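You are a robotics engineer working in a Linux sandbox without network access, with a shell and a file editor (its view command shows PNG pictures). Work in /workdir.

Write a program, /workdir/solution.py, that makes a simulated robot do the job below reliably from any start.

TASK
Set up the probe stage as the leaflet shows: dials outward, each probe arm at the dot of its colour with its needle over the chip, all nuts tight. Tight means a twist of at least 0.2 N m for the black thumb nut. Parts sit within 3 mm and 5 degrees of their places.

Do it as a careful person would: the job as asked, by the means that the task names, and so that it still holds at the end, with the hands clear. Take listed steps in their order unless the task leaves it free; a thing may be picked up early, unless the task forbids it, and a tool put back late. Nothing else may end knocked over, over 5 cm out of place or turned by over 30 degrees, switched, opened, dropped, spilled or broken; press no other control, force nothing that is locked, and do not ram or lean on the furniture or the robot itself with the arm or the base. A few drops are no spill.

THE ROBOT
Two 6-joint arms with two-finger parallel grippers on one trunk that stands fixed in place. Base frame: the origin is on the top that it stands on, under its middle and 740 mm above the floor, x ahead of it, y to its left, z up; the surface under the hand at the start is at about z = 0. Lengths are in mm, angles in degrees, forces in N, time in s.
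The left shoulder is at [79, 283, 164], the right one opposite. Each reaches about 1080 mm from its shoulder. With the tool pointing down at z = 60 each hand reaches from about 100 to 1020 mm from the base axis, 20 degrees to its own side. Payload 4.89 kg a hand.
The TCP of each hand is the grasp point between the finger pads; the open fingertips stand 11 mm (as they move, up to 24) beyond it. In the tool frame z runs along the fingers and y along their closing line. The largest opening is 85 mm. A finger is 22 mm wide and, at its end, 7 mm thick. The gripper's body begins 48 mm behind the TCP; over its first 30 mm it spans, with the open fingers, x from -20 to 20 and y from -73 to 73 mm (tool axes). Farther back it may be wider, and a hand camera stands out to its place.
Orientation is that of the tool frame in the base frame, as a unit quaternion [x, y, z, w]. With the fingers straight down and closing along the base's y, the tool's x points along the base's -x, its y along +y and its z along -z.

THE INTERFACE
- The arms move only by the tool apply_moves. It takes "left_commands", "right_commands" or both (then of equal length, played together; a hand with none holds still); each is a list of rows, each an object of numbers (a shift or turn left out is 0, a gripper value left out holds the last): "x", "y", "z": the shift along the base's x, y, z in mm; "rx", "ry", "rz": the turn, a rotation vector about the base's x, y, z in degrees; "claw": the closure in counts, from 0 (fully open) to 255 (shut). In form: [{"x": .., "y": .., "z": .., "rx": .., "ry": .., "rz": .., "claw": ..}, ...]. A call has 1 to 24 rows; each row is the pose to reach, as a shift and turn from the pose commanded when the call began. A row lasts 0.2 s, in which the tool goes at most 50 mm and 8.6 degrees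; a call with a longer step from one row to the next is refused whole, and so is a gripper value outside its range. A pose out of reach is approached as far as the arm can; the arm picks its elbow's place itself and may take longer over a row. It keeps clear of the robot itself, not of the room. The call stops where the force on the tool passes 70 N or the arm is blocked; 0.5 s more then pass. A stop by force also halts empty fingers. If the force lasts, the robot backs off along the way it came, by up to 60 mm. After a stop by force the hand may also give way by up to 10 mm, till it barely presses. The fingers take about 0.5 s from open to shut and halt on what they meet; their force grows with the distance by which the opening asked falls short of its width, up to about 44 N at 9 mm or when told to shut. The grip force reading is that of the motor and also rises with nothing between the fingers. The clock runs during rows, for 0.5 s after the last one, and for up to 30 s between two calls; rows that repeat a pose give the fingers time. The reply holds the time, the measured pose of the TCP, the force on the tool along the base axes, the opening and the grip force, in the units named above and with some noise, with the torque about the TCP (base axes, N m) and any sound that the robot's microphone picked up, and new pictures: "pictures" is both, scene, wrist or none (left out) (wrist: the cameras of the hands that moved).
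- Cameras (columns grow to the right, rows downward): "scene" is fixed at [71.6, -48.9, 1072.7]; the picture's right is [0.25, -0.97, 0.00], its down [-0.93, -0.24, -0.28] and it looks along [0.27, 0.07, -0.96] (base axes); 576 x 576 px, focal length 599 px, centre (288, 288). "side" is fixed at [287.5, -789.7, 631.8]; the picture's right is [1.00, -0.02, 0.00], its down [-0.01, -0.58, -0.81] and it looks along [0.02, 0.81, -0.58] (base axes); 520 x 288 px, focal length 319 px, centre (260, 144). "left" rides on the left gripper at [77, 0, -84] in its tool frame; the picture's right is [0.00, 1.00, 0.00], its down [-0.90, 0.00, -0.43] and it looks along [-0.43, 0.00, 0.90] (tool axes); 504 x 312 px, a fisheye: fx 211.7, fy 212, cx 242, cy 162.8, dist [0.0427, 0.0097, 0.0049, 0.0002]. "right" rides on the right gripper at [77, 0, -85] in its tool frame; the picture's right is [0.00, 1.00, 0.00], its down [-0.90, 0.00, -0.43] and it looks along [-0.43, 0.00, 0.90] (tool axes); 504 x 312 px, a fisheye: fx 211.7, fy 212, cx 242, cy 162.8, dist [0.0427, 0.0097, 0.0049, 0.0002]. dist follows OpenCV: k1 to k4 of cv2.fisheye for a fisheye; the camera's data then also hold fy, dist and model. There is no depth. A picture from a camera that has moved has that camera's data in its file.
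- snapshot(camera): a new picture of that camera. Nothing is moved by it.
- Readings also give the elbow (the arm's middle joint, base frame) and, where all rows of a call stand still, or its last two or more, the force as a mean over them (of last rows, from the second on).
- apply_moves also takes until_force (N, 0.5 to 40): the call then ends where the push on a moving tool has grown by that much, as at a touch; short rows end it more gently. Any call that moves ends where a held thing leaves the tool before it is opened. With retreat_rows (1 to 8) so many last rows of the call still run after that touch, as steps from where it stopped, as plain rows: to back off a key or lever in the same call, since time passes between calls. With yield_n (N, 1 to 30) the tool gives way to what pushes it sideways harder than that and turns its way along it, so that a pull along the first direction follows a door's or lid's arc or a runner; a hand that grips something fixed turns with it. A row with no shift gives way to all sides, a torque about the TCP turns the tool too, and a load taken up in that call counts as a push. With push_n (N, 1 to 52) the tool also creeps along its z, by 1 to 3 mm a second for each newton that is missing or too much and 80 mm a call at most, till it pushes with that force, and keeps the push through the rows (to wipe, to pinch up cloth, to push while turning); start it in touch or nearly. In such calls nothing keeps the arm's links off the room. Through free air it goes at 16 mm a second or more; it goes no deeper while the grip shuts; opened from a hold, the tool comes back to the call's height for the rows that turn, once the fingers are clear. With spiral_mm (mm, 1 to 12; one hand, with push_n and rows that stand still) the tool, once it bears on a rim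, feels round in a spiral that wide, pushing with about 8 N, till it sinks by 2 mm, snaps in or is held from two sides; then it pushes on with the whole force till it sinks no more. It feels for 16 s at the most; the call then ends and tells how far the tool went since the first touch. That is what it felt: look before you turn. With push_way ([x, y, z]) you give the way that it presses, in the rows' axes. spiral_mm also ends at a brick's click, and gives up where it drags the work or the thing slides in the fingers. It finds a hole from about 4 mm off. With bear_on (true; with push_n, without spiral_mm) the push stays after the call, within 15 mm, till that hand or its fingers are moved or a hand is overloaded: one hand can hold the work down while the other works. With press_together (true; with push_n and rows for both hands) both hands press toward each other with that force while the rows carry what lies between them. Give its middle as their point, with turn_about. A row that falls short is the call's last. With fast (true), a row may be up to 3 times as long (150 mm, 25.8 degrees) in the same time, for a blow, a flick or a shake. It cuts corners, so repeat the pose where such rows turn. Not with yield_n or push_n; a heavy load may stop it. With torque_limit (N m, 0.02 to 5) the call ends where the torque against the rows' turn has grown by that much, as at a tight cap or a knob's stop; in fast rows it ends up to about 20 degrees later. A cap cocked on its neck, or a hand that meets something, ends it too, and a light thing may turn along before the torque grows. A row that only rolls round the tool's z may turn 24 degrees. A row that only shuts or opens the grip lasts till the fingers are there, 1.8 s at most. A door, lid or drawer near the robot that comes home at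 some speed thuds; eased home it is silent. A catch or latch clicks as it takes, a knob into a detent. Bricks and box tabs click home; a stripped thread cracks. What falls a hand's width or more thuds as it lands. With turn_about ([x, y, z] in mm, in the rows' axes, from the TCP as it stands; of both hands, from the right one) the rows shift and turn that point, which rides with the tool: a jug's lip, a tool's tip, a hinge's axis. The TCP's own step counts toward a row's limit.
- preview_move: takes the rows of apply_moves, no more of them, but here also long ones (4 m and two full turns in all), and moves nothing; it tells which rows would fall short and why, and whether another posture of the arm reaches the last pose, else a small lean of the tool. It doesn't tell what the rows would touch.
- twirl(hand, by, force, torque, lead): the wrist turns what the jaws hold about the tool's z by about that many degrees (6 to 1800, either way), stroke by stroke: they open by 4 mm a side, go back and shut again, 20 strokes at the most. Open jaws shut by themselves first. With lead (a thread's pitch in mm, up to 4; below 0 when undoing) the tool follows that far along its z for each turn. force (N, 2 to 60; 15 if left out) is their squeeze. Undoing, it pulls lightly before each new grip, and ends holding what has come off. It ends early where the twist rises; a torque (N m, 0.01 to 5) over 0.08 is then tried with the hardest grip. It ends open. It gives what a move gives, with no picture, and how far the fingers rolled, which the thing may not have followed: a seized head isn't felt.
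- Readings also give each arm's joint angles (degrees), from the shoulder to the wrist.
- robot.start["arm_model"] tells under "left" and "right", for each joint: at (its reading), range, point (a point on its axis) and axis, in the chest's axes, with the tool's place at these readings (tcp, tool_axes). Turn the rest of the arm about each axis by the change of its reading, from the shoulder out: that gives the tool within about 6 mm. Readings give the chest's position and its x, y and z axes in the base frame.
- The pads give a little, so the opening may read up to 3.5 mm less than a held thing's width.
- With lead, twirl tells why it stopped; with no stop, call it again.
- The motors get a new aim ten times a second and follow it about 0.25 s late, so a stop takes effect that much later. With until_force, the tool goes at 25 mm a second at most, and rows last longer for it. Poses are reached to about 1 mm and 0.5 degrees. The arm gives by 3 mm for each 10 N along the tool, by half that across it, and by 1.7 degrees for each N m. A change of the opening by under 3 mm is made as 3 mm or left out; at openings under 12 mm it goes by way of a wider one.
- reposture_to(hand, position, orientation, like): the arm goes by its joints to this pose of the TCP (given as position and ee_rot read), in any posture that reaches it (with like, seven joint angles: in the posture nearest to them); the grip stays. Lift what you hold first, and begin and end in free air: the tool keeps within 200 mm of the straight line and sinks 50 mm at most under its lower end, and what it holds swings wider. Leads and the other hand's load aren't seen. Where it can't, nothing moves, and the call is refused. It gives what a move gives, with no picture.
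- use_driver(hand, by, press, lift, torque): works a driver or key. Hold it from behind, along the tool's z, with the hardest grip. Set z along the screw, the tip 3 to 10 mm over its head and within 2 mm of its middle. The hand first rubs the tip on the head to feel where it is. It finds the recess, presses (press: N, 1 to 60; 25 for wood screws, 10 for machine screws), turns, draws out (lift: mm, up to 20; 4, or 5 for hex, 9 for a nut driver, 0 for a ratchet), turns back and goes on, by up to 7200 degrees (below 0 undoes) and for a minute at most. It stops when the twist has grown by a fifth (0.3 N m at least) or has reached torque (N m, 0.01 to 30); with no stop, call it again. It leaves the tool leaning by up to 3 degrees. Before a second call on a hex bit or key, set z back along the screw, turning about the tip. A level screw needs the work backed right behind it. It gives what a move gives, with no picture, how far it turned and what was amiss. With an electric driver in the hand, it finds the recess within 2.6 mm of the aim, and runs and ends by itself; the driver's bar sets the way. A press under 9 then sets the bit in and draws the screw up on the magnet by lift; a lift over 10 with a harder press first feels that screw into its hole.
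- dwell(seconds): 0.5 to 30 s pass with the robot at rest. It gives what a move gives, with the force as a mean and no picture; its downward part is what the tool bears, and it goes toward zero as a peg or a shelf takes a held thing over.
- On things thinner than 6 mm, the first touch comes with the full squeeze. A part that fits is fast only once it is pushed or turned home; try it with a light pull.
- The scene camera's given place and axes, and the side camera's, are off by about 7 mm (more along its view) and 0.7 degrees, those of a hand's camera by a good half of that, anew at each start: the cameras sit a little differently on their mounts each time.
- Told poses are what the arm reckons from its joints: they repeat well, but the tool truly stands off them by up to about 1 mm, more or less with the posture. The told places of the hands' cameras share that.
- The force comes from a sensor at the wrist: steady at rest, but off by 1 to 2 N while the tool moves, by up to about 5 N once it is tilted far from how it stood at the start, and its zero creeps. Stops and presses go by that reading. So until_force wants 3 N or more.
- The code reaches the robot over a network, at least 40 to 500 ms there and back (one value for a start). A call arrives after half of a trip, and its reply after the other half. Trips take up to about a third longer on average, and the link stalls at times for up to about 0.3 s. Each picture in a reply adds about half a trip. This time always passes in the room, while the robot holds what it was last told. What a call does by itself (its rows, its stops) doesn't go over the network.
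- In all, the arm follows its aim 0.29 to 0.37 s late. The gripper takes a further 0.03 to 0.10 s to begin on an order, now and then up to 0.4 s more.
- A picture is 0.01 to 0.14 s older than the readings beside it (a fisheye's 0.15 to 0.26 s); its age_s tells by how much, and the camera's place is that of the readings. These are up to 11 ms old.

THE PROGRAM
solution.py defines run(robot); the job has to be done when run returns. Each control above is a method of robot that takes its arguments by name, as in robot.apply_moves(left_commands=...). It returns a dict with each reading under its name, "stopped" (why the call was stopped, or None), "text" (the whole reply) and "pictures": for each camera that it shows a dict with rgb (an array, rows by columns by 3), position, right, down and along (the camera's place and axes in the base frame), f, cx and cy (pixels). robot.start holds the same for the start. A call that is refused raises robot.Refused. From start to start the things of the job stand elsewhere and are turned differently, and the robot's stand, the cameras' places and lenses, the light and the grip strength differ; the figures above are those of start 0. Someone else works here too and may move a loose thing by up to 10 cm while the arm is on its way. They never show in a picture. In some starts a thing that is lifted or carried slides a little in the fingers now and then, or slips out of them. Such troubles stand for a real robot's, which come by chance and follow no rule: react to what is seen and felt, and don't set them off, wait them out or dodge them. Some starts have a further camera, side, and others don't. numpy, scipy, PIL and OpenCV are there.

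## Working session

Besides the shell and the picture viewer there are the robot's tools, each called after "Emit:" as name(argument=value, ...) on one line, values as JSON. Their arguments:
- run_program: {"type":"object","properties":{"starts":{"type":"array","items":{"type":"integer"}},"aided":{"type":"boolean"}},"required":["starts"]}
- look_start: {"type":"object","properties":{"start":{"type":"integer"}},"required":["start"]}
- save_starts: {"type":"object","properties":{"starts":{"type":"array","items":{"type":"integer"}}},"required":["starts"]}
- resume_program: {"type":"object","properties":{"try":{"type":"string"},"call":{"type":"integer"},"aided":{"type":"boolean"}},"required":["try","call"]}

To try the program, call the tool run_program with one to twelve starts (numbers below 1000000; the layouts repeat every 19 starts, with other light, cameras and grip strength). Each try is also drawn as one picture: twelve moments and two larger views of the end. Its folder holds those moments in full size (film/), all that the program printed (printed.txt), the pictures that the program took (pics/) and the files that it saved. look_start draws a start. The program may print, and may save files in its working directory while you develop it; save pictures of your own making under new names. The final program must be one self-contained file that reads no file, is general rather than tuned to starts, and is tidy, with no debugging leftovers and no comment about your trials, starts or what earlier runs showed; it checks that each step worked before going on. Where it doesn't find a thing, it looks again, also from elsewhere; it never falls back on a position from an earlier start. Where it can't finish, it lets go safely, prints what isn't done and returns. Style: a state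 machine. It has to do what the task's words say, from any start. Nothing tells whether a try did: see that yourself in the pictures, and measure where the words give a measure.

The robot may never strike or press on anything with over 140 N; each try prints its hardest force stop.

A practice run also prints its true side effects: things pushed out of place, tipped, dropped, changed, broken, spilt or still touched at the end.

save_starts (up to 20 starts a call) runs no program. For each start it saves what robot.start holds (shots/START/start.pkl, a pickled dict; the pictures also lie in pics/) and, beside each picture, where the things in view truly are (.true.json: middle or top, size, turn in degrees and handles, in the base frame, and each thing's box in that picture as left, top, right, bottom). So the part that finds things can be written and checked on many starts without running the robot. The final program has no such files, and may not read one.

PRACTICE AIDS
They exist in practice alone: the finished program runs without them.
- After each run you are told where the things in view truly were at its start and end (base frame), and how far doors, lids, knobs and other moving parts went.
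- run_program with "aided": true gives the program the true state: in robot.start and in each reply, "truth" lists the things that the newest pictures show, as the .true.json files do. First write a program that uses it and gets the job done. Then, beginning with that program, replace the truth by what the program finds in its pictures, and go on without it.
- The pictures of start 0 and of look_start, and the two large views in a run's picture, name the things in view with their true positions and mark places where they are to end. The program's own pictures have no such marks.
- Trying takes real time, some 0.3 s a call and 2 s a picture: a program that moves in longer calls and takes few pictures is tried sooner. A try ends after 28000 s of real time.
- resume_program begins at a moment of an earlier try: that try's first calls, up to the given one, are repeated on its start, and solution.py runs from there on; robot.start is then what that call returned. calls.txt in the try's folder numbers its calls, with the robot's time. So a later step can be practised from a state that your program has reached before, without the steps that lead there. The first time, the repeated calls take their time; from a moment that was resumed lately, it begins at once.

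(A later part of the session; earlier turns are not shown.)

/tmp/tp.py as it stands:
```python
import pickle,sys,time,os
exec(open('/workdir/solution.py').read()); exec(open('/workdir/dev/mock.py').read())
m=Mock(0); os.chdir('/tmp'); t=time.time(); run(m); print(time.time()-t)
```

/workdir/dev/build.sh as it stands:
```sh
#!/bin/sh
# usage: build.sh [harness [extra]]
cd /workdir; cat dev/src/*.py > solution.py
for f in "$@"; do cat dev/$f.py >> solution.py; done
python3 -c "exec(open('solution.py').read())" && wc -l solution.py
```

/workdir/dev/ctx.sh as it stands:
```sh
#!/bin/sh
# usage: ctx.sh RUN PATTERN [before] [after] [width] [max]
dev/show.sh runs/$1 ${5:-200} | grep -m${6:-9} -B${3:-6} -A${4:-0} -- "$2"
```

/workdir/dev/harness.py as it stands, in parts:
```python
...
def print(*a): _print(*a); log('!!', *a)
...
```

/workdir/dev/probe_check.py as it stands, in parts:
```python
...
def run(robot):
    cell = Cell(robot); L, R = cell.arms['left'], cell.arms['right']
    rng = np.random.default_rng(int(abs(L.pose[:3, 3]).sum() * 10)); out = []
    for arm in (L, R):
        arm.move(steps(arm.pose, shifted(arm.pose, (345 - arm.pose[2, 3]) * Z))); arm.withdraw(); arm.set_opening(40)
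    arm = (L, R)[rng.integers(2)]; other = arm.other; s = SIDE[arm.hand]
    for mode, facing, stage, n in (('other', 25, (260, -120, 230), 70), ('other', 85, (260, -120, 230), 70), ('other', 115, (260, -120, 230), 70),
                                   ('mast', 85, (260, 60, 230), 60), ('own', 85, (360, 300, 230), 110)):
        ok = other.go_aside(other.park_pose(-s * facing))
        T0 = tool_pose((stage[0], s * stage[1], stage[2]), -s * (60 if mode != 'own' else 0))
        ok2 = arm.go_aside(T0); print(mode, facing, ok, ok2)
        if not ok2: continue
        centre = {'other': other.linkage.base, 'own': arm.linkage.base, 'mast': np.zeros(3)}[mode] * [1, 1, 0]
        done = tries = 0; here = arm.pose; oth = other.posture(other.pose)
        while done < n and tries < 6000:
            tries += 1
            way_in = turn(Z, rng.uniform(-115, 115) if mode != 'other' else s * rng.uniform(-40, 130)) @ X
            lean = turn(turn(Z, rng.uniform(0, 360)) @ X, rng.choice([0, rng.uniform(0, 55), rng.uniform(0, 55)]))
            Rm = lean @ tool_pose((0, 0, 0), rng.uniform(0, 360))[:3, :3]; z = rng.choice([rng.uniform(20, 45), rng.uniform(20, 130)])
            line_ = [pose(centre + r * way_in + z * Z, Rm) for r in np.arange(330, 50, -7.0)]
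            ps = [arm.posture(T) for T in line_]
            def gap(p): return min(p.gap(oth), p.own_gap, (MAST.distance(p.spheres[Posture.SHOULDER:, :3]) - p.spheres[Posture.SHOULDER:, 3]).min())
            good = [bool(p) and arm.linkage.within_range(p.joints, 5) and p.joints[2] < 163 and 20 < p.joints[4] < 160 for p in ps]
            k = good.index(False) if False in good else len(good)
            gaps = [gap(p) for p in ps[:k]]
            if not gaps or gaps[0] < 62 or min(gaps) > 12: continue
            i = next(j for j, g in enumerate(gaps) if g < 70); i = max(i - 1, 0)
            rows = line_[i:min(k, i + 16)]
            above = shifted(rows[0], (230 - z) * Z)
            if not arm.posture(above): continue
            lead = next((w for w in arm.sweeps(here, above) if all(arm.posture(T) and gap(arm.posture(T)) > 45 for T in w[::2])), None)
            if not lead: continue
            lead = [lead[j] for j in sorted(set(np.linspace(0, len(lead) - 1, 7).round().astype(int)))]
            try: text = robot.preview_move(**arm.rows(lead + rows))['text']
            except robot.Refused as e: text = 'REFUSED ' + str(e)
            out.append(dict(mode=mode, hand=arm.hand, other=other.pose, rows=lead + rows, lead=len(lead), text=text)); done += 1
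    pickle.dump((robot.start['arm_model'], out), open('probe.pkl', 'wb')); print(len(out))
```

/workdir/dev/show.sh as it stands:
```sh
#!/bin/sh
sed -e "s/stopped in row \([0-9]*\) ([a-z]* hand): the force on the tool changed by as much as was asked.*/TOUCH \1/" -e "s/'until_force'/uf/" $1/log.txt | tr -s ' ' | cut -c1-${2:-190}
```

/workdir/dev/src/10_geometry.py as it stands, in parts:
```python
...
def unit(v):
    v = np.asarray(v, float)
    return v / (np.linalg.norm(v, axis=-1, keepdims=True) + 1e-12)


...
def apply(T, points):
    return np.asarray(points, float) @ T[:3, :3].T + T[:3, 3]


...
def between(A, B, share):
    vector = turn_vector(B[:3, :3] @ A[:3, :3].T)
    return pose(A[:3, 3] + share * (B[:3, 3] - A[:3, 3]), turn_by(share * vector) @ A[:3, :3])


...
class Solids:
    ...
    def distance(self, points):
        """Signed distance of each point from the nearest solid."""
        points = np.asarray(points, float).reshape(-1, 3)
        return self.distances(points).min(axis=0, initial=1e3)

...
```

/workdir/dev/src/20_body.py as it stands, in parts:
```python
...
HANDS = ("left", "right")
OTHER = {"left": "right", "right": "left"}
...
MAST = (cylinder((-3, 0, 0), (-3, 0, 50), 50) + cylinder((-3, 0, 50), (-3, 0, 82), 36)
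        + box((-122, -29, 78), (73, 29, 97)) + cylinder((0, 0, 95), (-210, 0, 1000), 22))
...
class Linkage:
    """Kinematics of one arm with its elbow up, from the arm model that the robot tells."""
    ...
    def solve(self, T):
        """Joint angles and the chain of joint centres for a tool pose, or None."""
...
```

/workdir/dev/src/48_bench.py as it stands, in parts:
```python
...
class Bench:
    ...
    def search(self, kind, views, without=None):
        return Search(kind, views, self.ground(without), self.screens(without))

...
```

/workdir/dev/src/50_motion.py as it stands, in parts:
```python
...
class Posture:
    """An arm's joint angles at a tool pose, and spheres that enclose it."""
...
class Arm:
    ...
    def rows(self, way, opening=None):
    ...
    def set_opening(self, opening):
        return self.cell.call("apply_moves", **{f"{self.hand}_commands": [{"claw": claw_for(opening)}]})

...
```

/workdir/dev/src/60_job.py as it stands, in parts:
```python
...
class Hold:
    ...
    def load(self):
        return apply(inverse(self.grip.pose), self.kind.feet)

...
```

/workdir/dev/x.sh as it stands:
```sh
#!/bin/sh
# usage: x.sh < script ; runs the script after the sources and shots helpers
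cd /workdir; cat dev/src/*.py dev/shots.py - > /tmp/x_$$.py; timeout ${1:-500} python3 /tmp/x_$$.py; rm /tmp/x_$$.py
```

Emit:
run_program(starts=[0,1,2,3,4], aided=true)

```text
start 0: the program ran to its end; ended at 195 s after 408 calls; force stops 0; side effects: none; picture: runs/012_start0/film.png
truly, at the start (base frame, mm): brass chuck middle [409.0, 230.0, 16.0], turned -142.0 degrees; chip carrier middle [462.0, -235.0, 16.0], turned 3.0 degrees; probe positioner middle [190.0, 347.0, 25.0], turned -89.0 degrees; red probe arm middle [250.0, -223.0, 21.0], turned -90.0 degrees; probe positioner middle [340.0, -362.0, 25.0], turned 34.0 degrees; blue probe arm middle [94.0, 165.0, 6.0], turned 64.0 degrees; probe positioner middle [335.0, 358.0, 25.0], turned 89.0 degrees; yellow probe arm middle [172.0, -238.0, 14.0], turned 76.0 degrees; probe positioner middle [104.0, -144.0, 17.0], turned -121.0 degrees; green probe arm middle [225.0, 221.0, 14.0], turned -93.0 degrees; black thumb nut middle [89.0, -244.0, 7.0], turned -162.0 degrees; black thumb nut middle [288.0, 291.0, 15.0], turned 13.0 degrees; black thumb nut middle [226.0, -328.0, 15.0], turned 93.0 degrees; black thumb nut middle [64.0, 287.0, 7.0], turned 88.0 degrees; probe stage leaflet middle [603.0, -9.0, 133.0], turned -88.0 degrees; pink kit board middle [325.0, -10.0, 8.0], turned -90.0 degrees
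truly, at the end (base frame, mm): brass chuck middle [409.0, 230.0, 16.0], turned -142.0 degrees; chip carrier middle [462.0, -235.0, 16.0], turned 3.0 degrees; probe positioner middle [190.0, 347.0, 25.0], turned -89.0 degrees; red probe arm middle [250.0, -223.0, 21.0], turned -90.0 degrees; probe positioner middle [340.0, -362.0, 25.0], turned 34.0 degrees; blue probe arm middle [94.0, 165.0, 6.0], turned 64.0 degrees; probe positioner middle [335.0, 358.0, 25.0], turned 89.0 degrees; yellow probe arm middle [172.0, -238.0, 14.0], turned 76.0 degrees; probe positioner middle [104.0, -144.0, 17.0], turned -121.0 degrees; green probe arm middle [225.0, 221.0, 14.0], turned -93.0 degrees; black thumb nut middle [89.0, -244.0, 7.0], turned -162.0 degrees; black thumb nut middle [288.0, 291.0, 15.0], turned 13.0 degrees; black thumb nut middle [226.0, -328.0, 15.0], turned 93.0 degrees; black thumb nut middle [64.0, 287.0, 7.0], turned 88.0 degrees; pink kit board middle [325.0, -10.0, 8.0], turned -90.0 degrees; probe stage middle [273.0, -10.0, 44.0], turned -90.0 degrees
other 25 True True
other 85 True True
other 115 True True
mast 85 True True
own 85 True True
380

start 1: the program ran to its end; ended at 165 s after 408 calls; force stops 0; side effects: none; picture: runs/012_start1/film.png
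truly, at the start (base frame, mm): brass chuck middle [355.0, 360.0, 16.0], turned 74.0 degrees; chip carrier middle [454.0, -260.0, 16.0], turned -2.0 degrees; probe positioner middle [306.0, 187.0, 25.0], turned 90.0 degrees; red probe arm middle [250.0, -223.0, 21.0], turned -90.0 degrees; probe positioner middle [266.0, -411.0, 21.0], turned -108.0 degrees; blue probe arm middle [197.0, 203.0, 21.0], turned 90.0 degrees; probe positioner middle [306.0, 277.0, 25.0], turned 90.0 degrees; yellow probe arm middle [154.0, -240.0, 11.0], turned -121.0 degrees; probe positioner middle [23.0, -111.0, 17.0], turned 49.0 degrees; green probe arm middle [250.0, 203.0, 21.0], turned 90.0 degrees; black thumb nut middle [167.0, -331.0, 15.0], turned 5.0 degrees; black thumb nut middle [244.0, 288.0, 15.0], turned -139.0 degrees; black thumb nut middle [322.0, -358.0, 15.0], turned 98.0 degrees; black thumb nut middle [130.0, 153.0, 7.0], turned -68.0 degrees; probe stage leaflet middle [609.0, 89.0, 133.0], turned -89.0 degrees; pink kit board middle [325.0, -10.0, 8.0], turned -90.0 degrees
truly, at the end (base frame, mm): brass chuck middle [355.0, 360.0, 16.0], turned 74.0 degrees; chip carrier middle [454.0, -260.0, 16.0], turned -2.0 degrees; probe positioner middle [306.0, 187.0, 25.0], turned 90.0 degrees; red probe arm middle [250.0, -223.0, 21.0], turned -90.0 degrees; probe positioner middle [266.0, -411.0, 21.0], turned -108.0 degrees; blue probe arm middle [197.0, 203.0, 21.0], turned 90.0 degrees; probe positioner middle [306.0, 277.0, 25.0], turned 90.0 degrees; yellow probe arm middle [154.0, -240.0, 11.0], turned -121.0 degrees; probe positioner middle [23.0, -111.0, 17.0], turned 49.0 degrees; green probe arm middle [250.0, 203.0, 21.0], turned 90.0 degrees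; black thumb nut middle [167.0, -331.0, 15.0], turned 5.0 degrees; black thumb nut middle [244.0, 288.0, 15.0], turned -139.0 degrees; black thumb nut middle [322.0, -358.0, 15.0], turned 98.0 degrees; black thumb nut middle [130.0, 153.0, 7.0], turned -68.0 degrees; pink kit board middle [325.0, -10.0, 8.0], turned -90.0 degrees; probe stage middle [273.0, -10.0, 44.0], turned -90.0 degrees
other 25 True True
other 85 True True
other 115 True True
mast 85 True True
own 85 True True
380

start 2: the program ran to its end; ended at 163 s after 408 calls; force stops 0; side effects: none; picture: runs/012_start2/film.png
truly, at the start (base frame, mm): brass chuck middle [467.0, 253.0, 16.0], turned -93.0 degrees; chip carrier middle [380.0, -313.0, 16.0], turned 82.0 degrees; probe positioner middle [29.0, 96.0, 17.0], turned -23.0 degrees; red probe arm middle [310.0, -202.0, 14.0], turned 76.0 degrees; probe positioner middle [296.0, -396.0, 24.0], turned 113.0 degrees; blue probe arm middle [197.0, 203.0, 21.0], turned 90.0 degrees; probe positioner middle [316.0, 178.0, 25.0], turned -120.0 degrees; yellow probe arm middle [206.0, -207.0, 15.0], turned 67.0 degrees; probe positioner middle [4.0, -121.0, 17.0], turned -136.0 degrees; green probe arm middle [231.0, 190.0, 14.0], turned 109.0 degrees; black thumb nut middle [199.0, -288.0, 15.0], turned -118.0 degrees; black thumb nut middle [251.0, 305.0, 15.0], turned -90.0 degrees; black thumb nut middle [288.0, -285.0, 15.0], turned -66.0 degrees; black thumb nut middle [71.0, 176.0, 7.0], turned 41.0 degrees; probe stage leaflet middle [590.0, -10.0, 133.0], turned -90.0 degrees; pink kit board middle [325.0, -10.0, 8.0], turned -90.0 degrees
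truly, at the end (base frame, mm): brass chuck middle [467.0, 253.0, 16.0], turned -93.0 degrees; chip carrier middle [380.0, -313.0, 16.0], turned 82.0 degrees; probe positioner middle [29.0, 96.0, 17.0], turned -23.0 degrees; red probe arm middle [310.0, -202.0, 14.0], turned 76.0 degrees; probe positioner middle [296.0, -396.0, 24.0], turned 113.0 degrees; blue probe arm middle [197.0, 203.0, 21.0], turned 90.0 degrees; probe positioner middle [316.0, 178.0, 25.0], turned -120.0 degrees; yellow probe arm middle [206.0, -207.0, 15.0], turned 67.0 degrees; probe positioner middle [4.0, -121.0, 17.0], turned -136.0 degrees; green probe arm middle [231.0, 190.0, 14.0], turned 109.0 degrees; black thumb nut middle [199.0, -288.0, 15.0], turned -118.0 degrees; black thumb nut middle [251.0, 305.0, 15.0], turned -90.0 degrees; black thumb nut middle [288.0, -285.0, 15.0], turned -66.0 degrees; black thumb nut middle [71.0, 176.0, 7.0], turned 41.0 degrees; pink kit board middle [325.0, -10.0, 8.0], turned -90.0 degrees; probe stage middle [273.0, -10.0, 44.0], turned -90.0 degrees
other 25 True True
other 85 True True
other 115 True True
mast 85 True True
own 85 True True
380

start 3: the program ran to its end; ended at 90 s after 408 calls; force stops 0; side effects: none; picture: runs/012_start3/film.png
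truly, at the start (base frame, mm): brass chuck middle [426.0, 285.0, 16.0], turned -165.0 degrees; chip carrier middle [441.0, -303.0, 16.0], turned -118.0 degrees; probe positioner middle [270.0, 389.0, 21.0], turned -11.0 degrees; red probe arm middle [231.0, -203.0, 18.0], turned -147.0 degrees; probe positioner middle [144.0, -314.0, 17.0], turned 73.0 degrees; blue probe arm middle [143.0, 247.0, 10.0], turned 157.0 degrees; probe positioner middle [336.0, 312.0, 25.0], turned -146.0 degrees; yellow probe arm middle [92.0, -176.0, 6.0], turned -37.0 degrees; probe positioner middle [319.0, -383.0, 25.0], turned -105.0 degrees; green probe arm middle [250.0, 203.0, 21.0], turned 90.0 degrees; black thumb nut middle [193.0, -361.0, 15.0], turned -73.0 degrees; black thumb nut middle [239.0, 283.0, 15.0], turned 90.0 degrees; black thumb nut middle [251.0, -325.0, 15.0], turned -90.0 degrees; black thumb nut middle [28.0, 213.0, 7.0], turned -79.0 degrees; probe stage leaflet middle [603.0, -17.0, 133.0], turned -92.0 degrees
truly, at the end (base frame, mm): brass chuck middle [426.0, 285.0, 16.0], turned -165.0 degrees; chip carrier middle [441.0, -303.0, 16.0], turned -118.0 degrees; probe positioner middle [270.0, 389.0, 21.0], turned -11.0 degrees; red probe arm middle [231.0, -203.0, 18.0], turned -147.0 degrees; probe positioner middle [144.0, -314.0, 17.0], turned 73.0 degrees; blue probe arm middle [143.0, 247.0, 10.0], turned 157.0 degrees; probe positioner middle [336.0, 312.0, 25.0], turned -146.0 degrees; yellow probe arm middle [92.0, -176.0, 6.0], turned -37.0 degrees; probe positioner middle [319.0, -383.0, 25.0], turned -105.0 degrees; green probe arm middle [250.0, 203.0, 21.0], turned 90.0 degrees; black thumb nut middle [193.0, -361.0, 15.0], turned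 -73.0 degrees; black thumb nut middle [239.0, 283.0, 15.0], turned 90.0 degrees; black thumb nut middle [251.0, -325.0, 15.0], turned -90.0 degrees; black thumb nut middle [28.0, 213.0, 7.0], turned -79.0 degrees; pink kit board middle [325.0, -10.0, 8.0], turned -90.0 degrees; probe stage middle [273.0, -10.0, 44.0], turned -90.0 degrees
other 25 True True
other 85 True True
other 115 True True
mast 85 True True
own 85 True True
380

start 4: the program ran to its end; ended at 120 s after 408 calls; force stops 0; side effects: none; picture: runs/012_start4/film.png
truly, at the start (base frame, mm): brass chuck middle [439.0, 228.0, 16.0], turned -46.0 degrees; chip carrier middle [349.0, -278.0, 16.0], turned -42.0 degrees; probe positioner middle [177.0, 182.0, 25.0], turned 57.0 degrees; red probe arm middle [236.0, -205.0, 14.0], turned -10.0 degrees; probe positioner middle [103.0, -139.0, 17.0], turned -72.0 degrees; blue probe arm middle [87.0, 177.0, 6.0], turned -44.0 degrees; probe positioner middle [254.0, 367.0, 25.0], turned 16.0 degrees; yellow probe arm middle [113.0, -300.0, 6.0], turned 47.0 degrees; probe positioner middle [343.0, -368.0, 25.0], turned -57.0 degrees; green probe arm middle [230.0, 223.0, 14.0], turned 97.0 degrees; black thumb nut middle [194.0, -325.0, 15.0], turned -90.0 degrees; black thumb nut middle [199.0, 320.0, 15.0], turned -88.0 degrees; black thumb nut middle [284.0, -366.0, 15.0], turned 147.0 degrees; black thumb nut middle [109.0, 255.0, 7.0], turned -37.0 degrees; probe stage leaflet middle [604.0, 0.0, 133.0], turned -89.0 degrees; pink kit board middle [325.0, -10.0, 8.0], turned -90.0 degrees
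truly, at the end (base frame, mm): brass chuck middle [439.0, 228.0, 16.0], turned -46.0 degrees; chip carrier middle [349.0, -278.0, 16.0], turned -42.0 degrees; probe positioner middle [177.0, 182.0, 25.0], turned 57.0 degrees; red probe arm middle [236.0, -205.0, 14.0], turned -10.0 degrees; probe positioner middle [103.0, -139.0, 17.0], turned -72.0 degrees; blue probe arm middle [87.0, 177.0, 6.0], turned -44.0 degrees; probe positioner middle [254.0, 367.0, 25.0], turned 16.0 degrees; yellow probe arm middle [113.0, -300.0, 6.0], turned 47.0 degrees; probe positioner middle [343.0, -368.0, 25.0], turned -57.0 degrees; green probe arm middle [230.0, 223.0, 14.0], turned 97.0 degrees; black thumb nut middle [194.0, -325.0, 15.0], turned -90.0 degrees; black thumb nut middle [199.0, 320.0, 15.0], turned -88.0 degrees; black thumb nut middle [284.0, -366.0, 15.0], turned 147.0 degrees; black thumb nut middle [109.0, 255.0, 7.0], turned -37.0 degrees; pink kit board middle [325.0, -10.0, 8.0], turned -90.0 degrees; probe stage middle [273.0, -10.0, 44.0], turned -90.0 degrees
other 25 True True
other 85 True True
other 115 True True
mast 85 True True
own 85 True True
380
```

```bash
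cd /workdir; cat > dev/pc_load.py <<'EOF'
import re
D=[]
for f in sorted(glob.glob('/workdir/runs/01[23]_start*/probe.pkl')):
    model,out=pickle.load(open(f,'rb')); LK={h:Linkage(h,model[h],np.array([0,0,164.])) for h in HANDS}
    for o in out:
        m=re.search(r'short: row ([\d, ]*)\(row \d+: (.*?); short by ([\d.]+) mm and ([\d.]+)',o['text'])
        o['first']=int(m[1].split(',')[0])-1 if m else None; o['why']=m[2] if m else o['text'][:30]; o['short']=float(m[3]) if m else 0
        D.append(o)
def post(h,T): return Posture(T,*LK[h].solve(T))
EOF
(cat dev/pc_load.py; cat <<'EOF'
print(collections.Counter((o['mode'],o['why'][-22:],o['first'] is not None and o['first']<o['lead']) for o in D).most_common())
names=['ped','base','shoulder','upper','elbow','fore','w1','w2','w3']; grp=np.array(sum(([n]*c for n,c in zip(names,Posture.COUNTS)),[])+['body','kn','kn','fing','tip','cam','cam2'])
res=collections.defaultdict(list)
for o in D:
    if o['first'] is None or o['first']<=o['lead']: continue
    T=o['rows'][o['first']]; p=post(o['hand'],T); a=p.spheres
    if o['mode']=='mast':
        d=(MAST.distance(a[:,:3])-a[:,3])[:,None]; gb=['mast']
    else:
        b=post(OTHER[o['hand']],o['other']).spheres if o['mode']=='other' else p.links[:Posture.TRUNK]; gb=grp
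        d=np.linalg.norm(a[:,None,:3]-b[None,:,:3],axis=2)-a[:,3:]-b[:,3]
    d[:Posture.FOREARM if o['mode']=='own' else Posture.SHOULDER]=999
    i,j=np.unravel_index(d.argmin(),d.shape); res[o['mode'],o['why'][-9:],grp[i],gb[j]].append(d[i,j])
for k,v in sorted(res.items()):
    if len(v)>4: print(*k,len(v),np.percentile(v,[0,10,50,90,100]).round())
print(np.percentile([o['short'] for o in D if o['first'] and o['first']>o['lead']],[0,10,50,90]))
EOF
) | dev/x.sh
```

```text
[(('other', 'uld meet the other arm', False), 741), (('own', " meet the robot's body", False), 534), (('mast', 'every row is in reach', False), 245), (('other', 'every row is in reach', False), 165), (('other', " meet the robot's body", False), 86), (('other', 'uld meet the other arm', True), 58), (('mast', " meet the robot's body", False), 55), (('own', 'every row is in reach', False), 16)]
mast ot's body cam mast 5 [-31. -30. -26. -24. -23.]
mast ot's body fing mast 22 [-23. -18. -10.   2.   4.]
mast ot's body kn mast 18 [-34. -25. -12.   4.  12.]
mast ot's body w3 mast 5 [-10.  -9.  -8.  -4.  -3.]
other ot's body cam shoulder 5 [ 5.  8. 30. 32. 33.]
other ot's body fing ped 6 [ 5.  6. 11. 18. 21.]
other ot's body kn base 11 [17. 26. 33. 41. 43.]
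other ot's body tip ped 50 [-2. 11. 26. 36. 43.]
other other arm body shoulder 115 [ 0.  7. 15. 28. 40.]
other other arm cam base 36 [-9. -8. -5. -0.  3.]
other other arm cam shoulder 90 [-22. -14.  -4.   8.  20.]
other other arm cam upper 9 [-8. -3. 10. 18. 33.]
other other arm fing shoulder 30 [-7.  5. 17. 31. 39.]
other other arm kn base 5 [19. 19. 21. 23. 23.]
other other arm kn shoulder 250 [-6.  6. 15. 25. 35.]
other other arm w1 upper 5 [12. 12. 13. 15. 15.]
other other arm w2 upper 33 [-6.  7. 15. 26. 34.]
other other arm w3 shoulder 90 [-7.  2. 11. 20. 28.]
other other arm w3 upper 56 [-14. -10.   7.  17.  25.]
own ot's body cam shoulder 220 [-25. -10.  -2.  12.  27.]
own ot's body fing shoulder 14 [-6.  5. 18. 29. 35.]
own ot's body kn shoulder 220 [ 1. 14. 23. 31. 43.]
own ot's body tip base 7 [ 5.  8. 11. 23. 27.]
own ot's body tip ped 57 [ 4. 16. 27. 34. 41.]
own ot's body tip shoulder 5 [ 6. 13. 32. 35. 35.]
[ 3.  4.  6. 10.]
```

```bash
cd /workdir; python3 -c "import matplotlib; print(matplotlib.__version__)"; (cat dev/pc_load.py; cat <<'EOF'
from scipy.optimize import least_squares
# boundary samples
B=[]
for o in D:
    if o['mode']=='mast' or o['first'] is None or o['first']<=o['lead']: continue
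    T=between(o['rows'][o['first']-1],o['rows'][o['first']],.5); j,l=LK[o['hand']].solve(T)
    jo,lo=LK[OTHER[o['hand']]].solve(o['other']) if o['mode']=='other' else (j,l)
    B.append((o,T,l,lo))
def caps(l):
    base=l[1][1]-12*Z; sh=l[3][0]; inw=unit(sh-base); up=unit(l[3][1]-sh); return base,inw,up
N=len(B); Ts=np.array([b[1] for b in B]); base,inw,up=(np.array(v) for v in zip(*[caps(b[3]) for b in B]))
own=np.array([b[0]['mode']=='own' for b in B]); body=np.array(['body' in b[0]['why'] for b in B])
def seg(P,a,b):
    d=b-a; t=np.clip(np.einsum('nkj,nj->nk',P-a[:,None],d)/(d*d).sum(1)[:,None],0,1); return np.linalg.norm(P-a[:,None]-t[...,None]*d[:,None],axis=2)
W=np.array([np.vstack([np.linspace(l[i][0],l[i][1],4) for i in (6,7,8)]) for _,_,l,_ in B])
def gaps(x):
    H=x[:32].reshape(8,4); H=np.vstack([H,H*[1,-1,1,1]]); P=np.einsum('nij,kj->nki',Ts[:,:3,:3],H[:,:3])+Ts[:,None,:3,3]; r=H[:,3]
    P=np.concatenate([P,W],1); r=np.r_[r,np.repeat(x[32:35],4)]; q=x[35:]
    g=np.stack([seg(P,base+(q[0]-164)*Z,base+(q[1]-164)*Z)-q[2], seg(P,base+(63-164)*Z,base+19*Z)-q[3], seg(P,base+38*inw,base+q[4]*inw)-60, seg(P,base+138*inw,base+138*inw+400*up)-q[5]],1)-r
    return g
x0=np.r_[0,30,10,30, 0,50,-30,30, 0,50,-60,35, 0,0,-112,55, 80,0,-99,30, 0,0,-60,50, 15,25,-85,35, 50,0,-122,22, 55,55,55, -20,30,80,60,158,50.]
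def f(x):
    g=gaps(x); return np.r_[g.reshape(N,-1).min(1),(x-x0)*0.05]
r=least_squares(f,x0,loss='soft_l1',f_scale=3,max_nfev=80); x=r.x; g=gaps(x); m=g.reshape(N,-1).min(1)
print(x[:32].reshape(8,4).round(),x[32:].round()); print('res',np.percentile(m,[1,5,25,50,75,95,99]).round(1))
k=g.reshape(N,-1).argmin(1); print(sorted(collections.Counter(zip((k//g.shape[2]).tolist(),[int(i%8) if i<16 else 8+int(i-16)//4 for i in k%g.shape[2]])).items()))
for c in range(4): print(c,[(nm,(s&(k//g.shape[2]==c)).sum()) for nm,s in (('own',own),('oth body',~own&body),('oth arm',~own&~body))], np.percentile(m[k//g.shape[2]==c],[5,50,95]).round(1))
EOF
) | dev/x.sh
```

```text
[[  -0.   24.   10.   34.]
 [   0.   40.  -32.   39.]
 [   1.   45.  -73.   47.]
 [ -20.   -0.  -99.   61.]
 [  80.   -4. -102.   38.]
 [ -12.    5.  -80.   58.]
 [  17.   27.  -85.   37.]
 [  50.    0. -122.   22.]] [ 57.  49.  44. -20.  42.  77.  56. 136.  58.]
res [-16.2  -8.6  -2.9   0.    2.7   6.8  11.7]
[((0, 0), 151), ((0, 1), 19), ((0, 2), 3), ((0, 4), 2), ((0, 5), 1), ((1, 0), 3), ((1, 1), 3), ((1, 2), 3), ((1, 3), 1), ((1, 4), 30), ((1, 9), 6), ((2, 0), 20), ((2, 1), 49), ((2, 2), 413), ((2, 3), 141), ((2, 4), 230), ((2, 5), 10), ((2, 9), 1), ((3, 0), 2), ((3, 1), 7), ((3, 2), 71), ((3, 3), 115), ((3, 4), 18), ((3, 5), 1), ((3, 8), 20), ((3, 9), 29), ((3, 10), 9)]
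0 [('own', np.int64(89)), ('oth body', np.int64(82)), ('oth arm', np.int64(5))] [-10.6   0.4   7.6]
1 [('own', np.int64(3)), ('oth body', np.int64(1)), ('oth arm', np.int64(42))] [-5.5 -0.3  8.9]
2 [('own', np.int64(438)), ('oth body', np.int64(3)), ('oth arm', np.int64(423))] [-8.1  0.   6.6]
3 [('own', np.int64(1)), ('oth body', np.int64(0)), ('oth arm', np.int64(271))] [-8.2 -0.   6.3]Traceback (most recent call last):
  File "<string>", line 1, in <module>
    import matplotlib; print(matplotlib.__version__)
    ^^^^^^^^^^^^^^^^^
ModuleNotFoundError: No module named 'matplotlib'
```

```bash
cd /workdir; python3 - <<'EOF'
s=open('dev/probe_check.py').read()
a=s.index("    for mode, facing, stage, n in"); b=s.index("        ok = other")
s=s[:a]+"""    plan = [(m, f, st, n, o, c) for m, f, st, n in (('other', 55, (260, -120, 230), 110), ('own', 85, (360, 300, 230), 110)) for o, c in ((85.2, None), (85.2, 20), (14, None))]
    for mode, facing, stage, n, opening, claw in plan:
        arm.set_opening(opening)
"""+s[b:]
s=s.replace("arm.rows(lead + rows))","arm.rows(lead + rows, claw))").replace("dict(mode=mode,","dict(mode=mode, opening=opening, claw=claw,").replace("gaps[0] < 62","gaps[0] < 72").replace("if g < 70","if g < 80").replace("> 45 for T","> 55 for T")
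open('dev/probe_check.py','w').write(s)
EOF
dev/build.sh probe_check; timeout 300 python3 /tmp/tp.py | tail -2
```

```text
2369 solution.py
660
42.30763220787048
```

Emit:
run_program(starts=[3], aided=true)

```text
start 3: the program ran to its end; ended at 119 s after 698 calls; force stops 0; side effects: none; picture: runs/013_start3/film.png
truly, at the start (base frame, mm): brass chuck middle [426.0, 285.0, 16.0], turned -165.0 degrees; chip carrier middle [441.0, -303.0, 16.0], turned -118.0 degrees; probe positioner middle [270.0, 389.0, 21.0], turned -11.0 degrees; red probe arm middle [231.0, -203.0, 18.0], turned -147.0 degrees; probe positioner middle [144.0, -314.0, 17.0], turned 73.0 degrees; blue probe arm middle [143.0, 247.0, 10.0], turned 157.0 degrees; probe positioner middle [336.0, 312.0, 25.0], turned -146.0 degrees; yellow probe arm middle [92.0, -176.0, 6.0], turned -37.0 degrees; probe positioner middle [319.0, -383.0, 25.0], turned -105.0 degrees; green probe arm middle [250.0, 203.0, 21.0], turned 90.0 degrees; black thumb nut middle [193.0, -361.0, 15.0], turned -73.0 degrees; black thumb nut middle [239.0, 283.0, 15.0], turned 90.0 degrees; black thumb nut middle [251.0, -325.0, 15.0], turned -90.0 degrees; black thumb nut middle [28.0, 213.0, 7.0], turned -79.0 degrees; probe stage leaflet middle [603.0, -17.0, 133.0], turned -92.0 degrees
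truly, at the end (base frame, mm): brass chuck middle [426.0, 285.0, 16.0], turned -165.0 degrees; chip carrier middle [441.0, -303.0, 16.0], turned -118.0 degrees; probe positioner middle [270.0, 389.0, 21.0], turned -11.0 degrees; red probe arm middle [231.0, -203.0, 18.0], turned -147.0 degrees; probe positioner middle [144.0, -314.0, 17.0], turned 73.0 degrees; blue probe arm middle [143.0, 247.0, 10.0], turned 157.0 degrees; probe positioner middle [336.0, 312.0, 25.0], turned -146.0 degrees; yellow probe arm middle [92.0, -176.0, 6.0], turned -37.0 degrees; probe positioner middle [319.0, -383.0, 25.0], turned -105.0 degrees; green probe arm middle [250.0, 203.0, 21.0], turned 90.0 degrees; black thumb nut middle [193.0, -361.0, 15.0], turned -73.0 degrees; black thumb nut middle [239.0, 283.0, 15.0], turned 90.0 degrees; black thumb nut middle [251.0, -325.0, 15.0], turned -90.0 degrees; black thumb nut middle [28.0, 213.0, 7.0], turned -79.0 degrees; pink kit board middle [325.0, -10.0, 8.0], turned -90.0 degrees; probe stage middle [273.0, -10.0, 44.0], turned -90.0 degrees
other 55 True True
other 55 True True
other 55 True True
own 85 True True
own 85 True True
own 85 True True
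660
```

```bash
cd /workdir; cat > dev/pc_fit.py <<'EOF'
from scipy.optimize import least_squares
B=[]
for o in D:
    if o['mode']=='mast' or o['first'] is None or o['first']<=o['lead']: continue
    T=between(o['rows'][o['first']-1],o['rows'][o['first']],.5); j,l=LK[o['hand']].solve(T)
    jo,lo=LK[OTHER[o['hand']]].solve(o['other']) if o['mode']=='other' else (j,l)
    B.append((o,T,l,lo))
def caps(l):
    base=l[1][1]-12*Z; sh=l[3][0]; inw=unit(sh-base); up=unit(l[3][1]-sh); return base,inw,up
N=len(B); Ts=np.array([b[1] for b in B]); base,inw,up=(np.array(v) for v in zip(*[caps(b[3]) for b in B]))
own=np.array([b[0]['mode']=='own' for b in B]); var=np.array([b[0].get('opening',40)+(100 if b[0].get('claw') else 0) for b in B])
def seg(P,a,b):
    d=b-a; t=np.clip(np.einsum('nkj,nj->nk',P-a[:,None],d)/(d*d).sum(1)[:,None],0,1); return np.linalg.norm(P-a[:,None]-t[...,None]*d[:,None],axis=2)
W=np.array([np.vstack([np.linspace(l[i][0],l[i][1],4) for i in (6,7,8)]) for _,_,l,_ in B])
def gaps(x,K=8):
    H=x[:4*K].reshape(K,4); H=np.vstack([H,H*[1,-1,1,1]]); P=np.einsum('nij,kj->nki',Ts[:,:3,:3],H[:,:3])+Ts[:,None,:3,3]; r=H[:,3]
    P=np.concatenate([P,W],1); r=np.r_[r,np.repeat(x[4*K:4*K+3],4)]; q=x[4*K+3:]
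    return np.stack([seg(P,base+(q[0]-164)*Z,base+(q[1]-164)*Z)-q[2], seg(P,base+(63-164)*Z,base+19*Z)-q[3], seg(P,base+38*inw,base+q[4]*inw)-60, seg(P,base+138*inw,base+138*inw+400*up)-q[5]],1)-r
x=np.r_[0,24,10,34, 0,40,-32,39, 1,45,-73,47, -20,0,-99,61, 80,0,-102,38, -12,5,-80,58, 17,27,-85,37, 50,0,-122,22, 57,49,44,-20,42,77,56,136,58.]
EOF
(cat dev/pc_load.py dev/pc_fit.py; cat <<'EOF'
g=gaps(x); m=g.reshape(N,-1).min(1); k=g.reshape(N,-1).argmin(1)%g.shape[2]; k=np.where(k<16,k%8,9)
for v in sorted(set(var)):
    print(v,[(int(i),int(((var==v)&(k==i)).sum()),np.percentile(m[(var==v)&(k==i)],[10,50,90]).round().tolist()) for i in (0,1,2,3,4,9) if ((var==v)&(k==i)).sum()>3])
EOF
) | dev/x.sh
```

```text
14.0 [(0, 19, [-13.0, -5.0, 3.0]), (1, 16, [-17.0, -8.0, 1.0]), (2, 67, [-6.0, -1.0, 3.0]), (3, 52, [-6.0, -0.0, 4.0]), (4, 45, [-5.0, 2.0, 8.0]), (9, 12, [-13.0, -4.0, 3.0])]
40.0 [(0, 179, [-8.0, 1.0, 6.0]), (1, 84, [-9.0, 1.0, 5.0]), (2, 489, [-4.0, 0.0, 5.0]), (3, 265, [-5.0, -0.0, 5.0]), (4, 267, [-5.0, 2.0, 8.0]), (9, 65, [-13.0, -0.0, 9.0])]
85.2 [(0, 30, [-6.0, 4.0, 12.0]), (1, 14, [4.0, 10.0, 15.0]), (2, 58, [1.0, 7.0, 13.0]), (3, 59, [-4.0, -0.0, 4.0]), (4, 36, [-3.0, 3.0, 7.0]), (9, 15, [-3.0, 1.0, 6.0])]
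185.2 [(0, 17, [-9.0, 5.0, 11.0]), (1, 9, [-2.0, 11.0, 15.0]), (2, 88, [1.0, 7.0, 13.0]), (3, 57, [-3.0, 0.0, 6.0]), (4, 34, [-4.0, 5.0, 8.0]), (9, 9, [-3.0, 1.0, 4.0])]
```

```bash
cd /workdir; python3 - <<'EOF'
import glob,cv2,numpy as np,pickle
fs=sorted(glob.glob('shots/*/pics/000_side.png'),key=lambda f:int(f.split('/')[1]))
print(len(fs),[f.split('/')[1] for f in fs]); ims=[cv2.imread(f) for f in fs[:6]]
cv2.imwrite('/tmp/v.png',np.vstack([np.hstack(ims[i:i+2]) for i in (0,2,4)]))
s=pickle.load(open('shots/0/start.pkl','rb')); print(s['arm_model']['left']['range'],s['arm_model']['right']['range'])
EOF
```

```text
19 ['0', '1', '2', '3', '4', '5', '6', '7', '8', '9', '10', '11', '12', '13', '14', '15', '16', '17', '18']
[[-170.0, 170.0], [-95.0, 112.0], [0.0, 0.0], [2.0, 164.0], [-66.0, 273.0], [-170.0, 170.0], [-175.0, 175.0]] [[-170.0, 170.0], [-95.0, 112.0], [0.0, 0.0], [2.0, 164.0], [-66.0, 273.0], [-170.0, 170.0], [-175.0, 175.0]]
```

View /tmp/v.png

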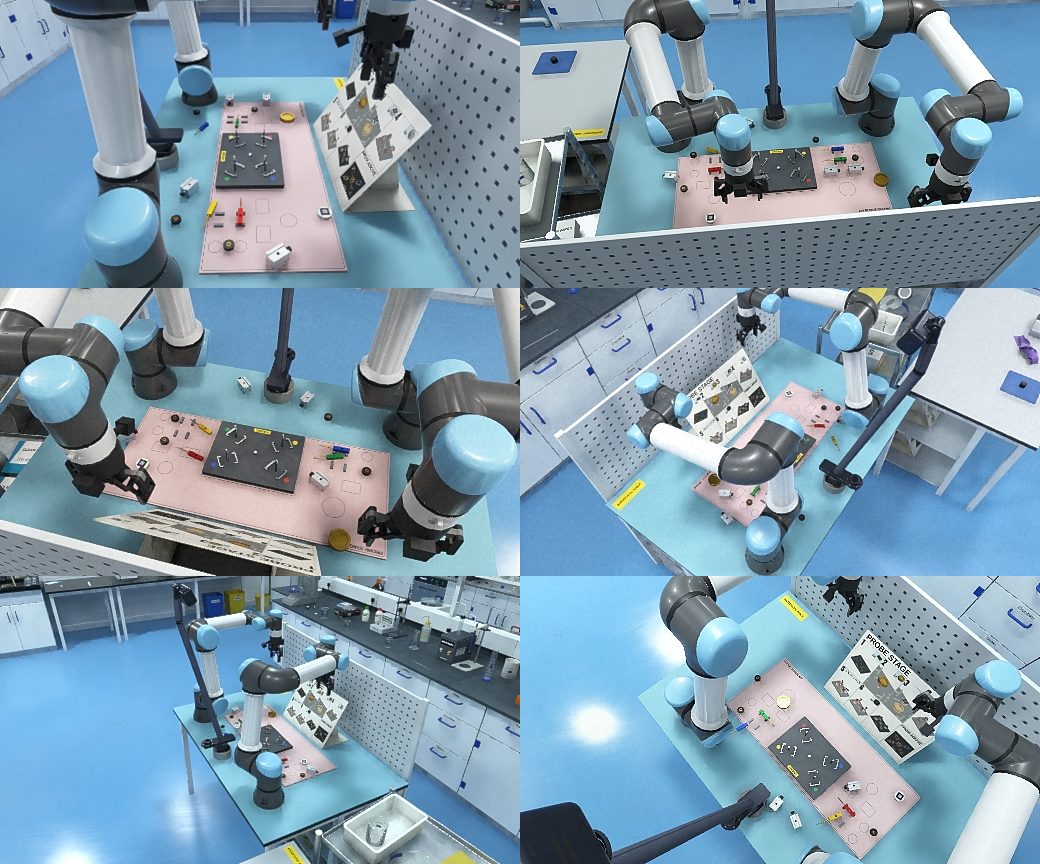

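```bash
cd /workdir; (cat dev/pc_load.py; cat <<'EOF'
from scipy.optimize import least_squares
H=np.array([[0,24,10,34],[0,40,-32,39],[0,45,-73,47],[0,-24,10,34],[0,-40,-32,39],[0,-45,-73,47],[-20,0,-99,61],[80,0,-102,38]],float)
def sph(o,T): return np.vstack([np.column_stack([apply(T,H[:,:3]),H[:,3]]),post(o['hand'],T).links[Posture.FOREARM:]])
M=[o for o in D if o['mode']=='mast']
Bd=np.array([sph(o,between(o['rows'][o['first']-1],o['rows'][o['first']],.5)) for o in M if o['first'] and o['first']>o['lead']])
Fr=np.array([sph(o,o['rows'][-1]) for o in M if o['first'] is None])
def gap(S,x):
    out=[]
    for a,b,r in ((x[0:3],x[3:6],x[6]),):
        d=b-a; t=np.clip((S[...,:3]-a)@d/(d@d),0,1); out.append((np.linalg.norm(S[...,:3]-a-t[...,None]*d,axis=-1)-S[...,3]-r).min(-1))
    return np.min(out,0)
x0=np.r_[0,0,0,-40,0,200,30.]
r=least_squares(lambda x:np.r_[gap(Bd,x),np.minimum(gap(Fr,x),0),.02*(x-x0)],x0,loss='soft_l1',f_scale=3); print(r.x,np.percentile(gap(Bd,r.x),[0,10,50,90,100]),np.percentile(gap(Fr,r.x),[0,2,10,50]))
EOF
) | dev/x.sh
```

```text
[ 13.82  -1.67  33.01 -69.52  -4.87 245.74  18.17] [-17.65  -2.38   1.8   21.04  40.24] [-8.65 -5.   -1.01  9.94]
```

```bash
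cd /workdir; dev/ctx.sh 011_start2 '!! c[ah]' 7 0 170 2 | cut -c1-170; echo; dev/ctx.sh 011_start3 '!! check' 12 0 170; dev/ctx.sh 011_start6 '!! check' 7 0 170
```

```text
 136.0 plan 1 left lean 0/0 yaw -19 tip [0. 0. 6.5] cost 0 slack 14
 139.7 hover #27 shift [0.6 0. 0.1] yaw -0.0 sup 0.61 share 0.89 | err [-0.3 -0.3 -0.9] yaw -34/-93 tilt 0/0
 144.3 apply l 10 {uf: 6} [466.9 252.4 33.8] F [-0.4 -0.3 0.5] o 67.2 
 146.2 apply l 1 {} [466.9 252.3 33.9] F [-0.4 -0.3 0.2] o 53.6 
 147.9 CARRY chuck #28
 147.9 in hand #28 fit 0 shift [ 0.7 0.2 -0.3] turn [ 0.3 0.3 -0. ] sup 0.55 | err [-0.3 -0.5 -0.2] yaw -34/-93 tilt 0/0
 152.0 apply l 13 {} [273.6 -9.6 75.2] F [ 0.1 -0.1 0.2] o 0.0 stopped in row 13 (left hand): the held thing left the tool; the commanded pose is now the measured one 
 152.0 !! carry: stopped in row 13 (left hand): the held thing left the tool; the commanded pose is now the measured one
--
 210.7 apply l 14 {uf: 7} [272.3 -10.1 52.1] F [-0.3 -0.9 -2.6] o 54.1 TOUCH 14
 210.7 lowered: off [0. 0.6 0. ] yaw -0.3 target [272.5 -10.6 25.7]
 212.0 apply l 1 {} [272.3 -10.1 52.2] F [-0.5 -0.4 0. ] o 67.2 
 213.8 CHECK the chuck #40
 218.9 seen in [39, 40] [272.2 -10.8 25.8] yaw 52.8 tilt 4.7 sup 0.59 share 0.97 lead 35 | err [-0.6 -0.2 -0.3] yaw 53/-98 tilt 5/0
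 218.9 stage [272.5 -10.3 -0.1] d [-0.3 -0.8 -0.2] sup 0.70
 218.9 misfit [ 0.1 -0.2 4.7]
 218.9 !! check: the chuck does not sit as it should

 536.0 in hand #89 fit 0 shift [ 0.2 -0.7 0.2] turn [-0.1 0.3 0.3] sup 0.66 | err [-1.4 1.3 0.5] yaw 90/90 tilt 0/0
 542.0 INSERT the green probe arm at the green dot #90
 542.0 in hand #90 fit 0 shift [-0.3 0.8 0.3] turn [-0.2 -0.7 0.3] sup 0.64 | err [-0.9 -0. 0.9] yaw -122/-121 tilt 1/0
 542.0 stage [272.7 -9.4 0. ] d [-2. 0.7 -0.3] sup 0.55
 546.9 apply l 13 {uf: 7} [230.8 -78. 96.7] F [-0.3 -0.3 -0.2] o 11.9 
 549.9 apply l 12 {uf: 7} [231.2 -78. 86.2] F [-0.9 -0.5 1.2] o 11.9 TOUCH 12
 549.9 lowered: off [ 0.6 -0.4 0.2] yaw 0.4 target [229.1 -78.8 56. ]
 551.1 apply l 1 {} [231.1 -78. 86.2] F [-0.7 -0.4 0.2] o 26.5 
 552.8 CHECK the green probe arm at the green dot #92
 560.4 seen in [91, 92, 93] [224.4 -75.6 62.2] yaw -121.7 tilt 90.0 sup 0.52 share 0.59 lead 39 | err [-2.6 1. 1.2] yaw -122/-121 tilt 90/0
 560.4 stage [272.7 -9.6 -0.1] d [-2. 0.6 -0.3] sup 0.73
 560.4 misfit [ 0.4 0.4 90. ]
 560.4 !! check: the green probe arm at the green dot does not sit as it should
 538.7 apply l 3 {uf: 7} [230.1 22.3 85.5] F [ 3.1 -2.4 0.9] o 12.0 TOUCH 3
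 538.7 lowered: off [-0.1 0. -0.2] yaw -0.2 target [229.8 20.4 55.7]
 540.0 apply l 1 {} [228.7 24. 85.3] F [-0.4 -0.9 0.6] o 26.4 
 541.8 CHECK the green probe arm at the green dot #86
 560.6 seen in [85, 86, 87, 88, 89] [223.8 23.9 61.4] yaw -122.7 tilt 90.0 sup 0.52 share 0.50 lead 24 | err [-1.8 0.2 0.4] yaw -123/-123 tilt 90/0
 560.6 stage [273. 89.1 -0.4] d [-0.2 -1.6 -0.1] sup 0.68
 560.6 misfit [ 1.1 -0.2 90. ]
 560.6 !! check: the green probe arm at the green dot does not sit as it should
--
 631.5 apply r 2 {uf: 7} [231. 156.3 84.7] F [ 0.6 -0.3 0.5] o 12.0 TOUCH 2
 631.5 lowered: off [ 0. 0. -1.6] yaw 0.0 target [229.4 160. 56.2]
 632.8 apply r 1 {} [231. 156.3 84.7] F [-0.3 -1.2 0.4] o 26.4 
 634.6 CHECK the yellow probe arm at the yellow dot #96
 639.2 seen in [95, 96] [223.1 156.9 62.8] yaw 122.0 tilt 100.8 sup 0.65 share 0.55 lead 46 | err [-1.8 -0.6 1.1] yaw 122/122 tilt 101/0
 639.2 stage [273.3 91.4 0.5] d [0.3 2.4 0.4] sup 0.58
 639.2 misfit [ 1.7 -0.8 100.8]
 639.2 !! check: the yellow probe arm at the yellow dot does not sit as it should
```

```bash
cd /workdir; dev/ctx.sh 011_start2 '!! check: the blue' 4 24 170 1; echo; dev/ctx.sh 011_start2 '!! carry' 0 16 170 1;  for k in 2 8 9; do dev/ctx.sh 011_start$k '!! tighten' 1 0 170; done
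```

```text
 574.5 CHECK the blue probe arm at the blue dot #90
 591.9 seen in [89, 90, 91, 92, 93] [322.2 -75.4 62.1] yaw -58.2 tilt 90.0 sup 0.57 share 0.59 lead 24 | err [2.2 2.1 1.1] yaw -58/-58 tilt 90/0
 591.9 stage [273.4 -8.9 0.4] d [1.5 1.2 0.2] sup 0.73
 591.9 misfit [ 0.3 -0.3 90. ]
 591.9 !! check: the blue probe arm at the blue dot does not sit as it should
 591.9 RECOVER the blue probe arm at the blue dot #94
 591.9 INSPECT yellow probe arm #94
 599.5 seen in [94, 95] [ 216.7 -181. 9.5] yaw 67.4 tilt 4.2 sup 0.69 share 0.74 lead 138 | err [0.6 1.3 0.7] yaw 67/67 tilt 4/2
 599.5 GRASP yellow probe arm #96
 599.5 plan 1 right lean 4/0 yaw 67 tip [-2. 0. 5.5] cost 4 slack 14
 604.2 hover #96 shift [-0.4 0.1 -0.1] yaw -0.2 sup 0.69 share 0.74 | err [0.2 1.4 0.6] yaw 67/67 tilt 4/2
 608.9 apply r 10 {uf: 6} [ 217.1 -181.6 38.2] F [ 0.8 -0.3 0.7] o 25.6 
 610.2 apply r 1 {} [ 217.1 -181.6 38.3] F [ 1.1 -0.3 0.8] o 12.0 
 611.9 CARRY yellow probe arm #97
 611.9 in hand #97 fit 0 shift [-0.5 0.1 -0. ] turn [0. 0.2 0.1] sup 0.66 | err [0.4 1.6 0.5] yaw 67/67 tilt 5/2
 616.3 INSERT the yellow probe arm at the yellow dot #98
 616.3 in hand #98 fit 0 shift [ 0.6 -0.6 0. ] turn [-0.1 -0.7 0.4] sup 0.77 | err [0.5 0.4 0.1] yaw 122/122 tilt 1/3
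 616.3 stage [273.6 -8.8 -0.3] d [0.2 0.1 0.1] sup 0.91
 621.8 apply r 13 {uf: 7} [229.8 59.3 97.7] F [-0.7 -1.7 5.5] o 12.0 
 623.1 apply r 12 {uf: 7} [229.9 59.3 97.6] F [ 0.3 -0.4 1.5] o 12.0 TOUCH 3
 623.1 lowered: off [-0.1 -0.1 12.2] yaw 0.2 target [230. 60.7 55.7]
 627.5 apply r 2 {'push_n': 9, 'spiral_mm': 5, 'push_way': [0, 0, -1]} [230.4 58.1 85.4] F [ 0.2 -0.2 1.9] o 12.0 stopped in row 2 (right hand): it sank and bears again, 
 629.1 apply r 3 {uf: 7} [230.5 58.3 85.4] F [ 0.7 -0.1 1.4] o 12.0 TOUCH 3
 629.1 lowered: off [ 0.1 0.2 -0. ] yaw 0.0 target [230.3 59.3 55.7]
 630.4 apply r 1 {} [230.5 58.3 85.3] F [ 0.3 -0.1 1. ] o 26.4 
 632.2 CHECK the yellow probe arm at the yellow dot #100
 655.0 seen in [99, 100, 101, 102, 103] [230.4 60.2 55.9] yaw 122.7 tilt 0.0 sup 0.60 share 0.55 lead 82 | err [ 1. 1.5 -0.6] yaw 123/123 tilt 0/0
 655.0 stage [273.5 -8.6 -0.1] d [0.1 0.3 0. ] sup 0.65
 655.0 misfit [ 0.8 -0.1 0.6]

 152.0 !! carry: stopped in row 13 (left hand): the held thing left the tool; the commanded pose is now the measured one
 152.0 RECOVER the chuck #29
 153.7 apply l 1 {} [273.7 -9.7 75. ] F [-0.4 -0.1 0.4] o 67.5 
 156.2 apply l 4 {uf: 15} [273.2 -9.2 115.3] F [-0.8 0.1 -0.3] o 67.5 
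 156.2 SEARCH the chuck #29
 163.1 missing {}
 163.1 INSPECT chuck #31
 183.6 seen in [31, 32, 33, 34, 35] [285.4 8.1 30.7] yaw 32.7 tilt 7.5 sup 0.57 share 0.91 lead 6 | err [-1.1 -0. -0.4] yaw 33/-94 tilt 7/10
 183.6 GRASP chuck #36
 183.6 plan 1 left lean 7/0 yaw -117 tip [0. 0. 6.5] cost 0 slack 14
 193.4 hover #36 shift [1.5 1.3 0. ] yaw 0.0 sup 0.48 share 0.92 | err [ 0.4 1.3 -0.4] yaw 33/-94 tilt 7/10
 198.1 apply l 10 {uf: 6} [288.8 12.1 56.7] F [-0.5 0.1 -0.1] o 67.2 
 200.0 apply l 1 {} [288.9 12.2 56.7] F [0.1 1. 0.1] o 54.1 
 202.3 CARRY chuck #37
 202.3 in hand #37 fit 0 shift [-1.1 0.4 -0.3] turn [-0.2 -4.5 -0. ] sup 0.56 | err [ 0.4 -0.6 -0. ] yaw 32/-94 tilt 12/10
 205.1 INSERT the chuck #38
 205.1 in hand #38 fit 0 shift [-1.4 0.4 -0.4] turn [-0.4 -5.4 -0. ] sup 0.58 | err [-0.1 -0.7 -0.3] yaw 30/-97 tilt 1/2
 991.5 hover #159 shift [-0.2 0.1 -0. ] yaw 0.0 sup 0.64 share -0.21 | err [-0.9 -0.6 0.1] yaw -122/-106 tilt 0/0
 991.5 !! tighten: the thumb nut at the green dot is not where it was seen
1222.3 hover #161 shift [ 0.2 -0.2 0. ] yaw 0.0 sup 0.74 share -0.29 | err [-0.7 0.5 -0.2] yaw -58/-146 tilt 0/0
1222.3 !! tighten: the thumb nut at the blue dot is not where it was seen
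1337.2 hover #147 shift [ 0.1 0.3 -0. ] yaw 0.0 sup 0.66 share -0.27 | err [ 0.1 -0.2 -0. ] yaw 122/71 tilt 0/0
1337.2 !! tighten: the thumb nut at the yellow dot is not where it was seen
```

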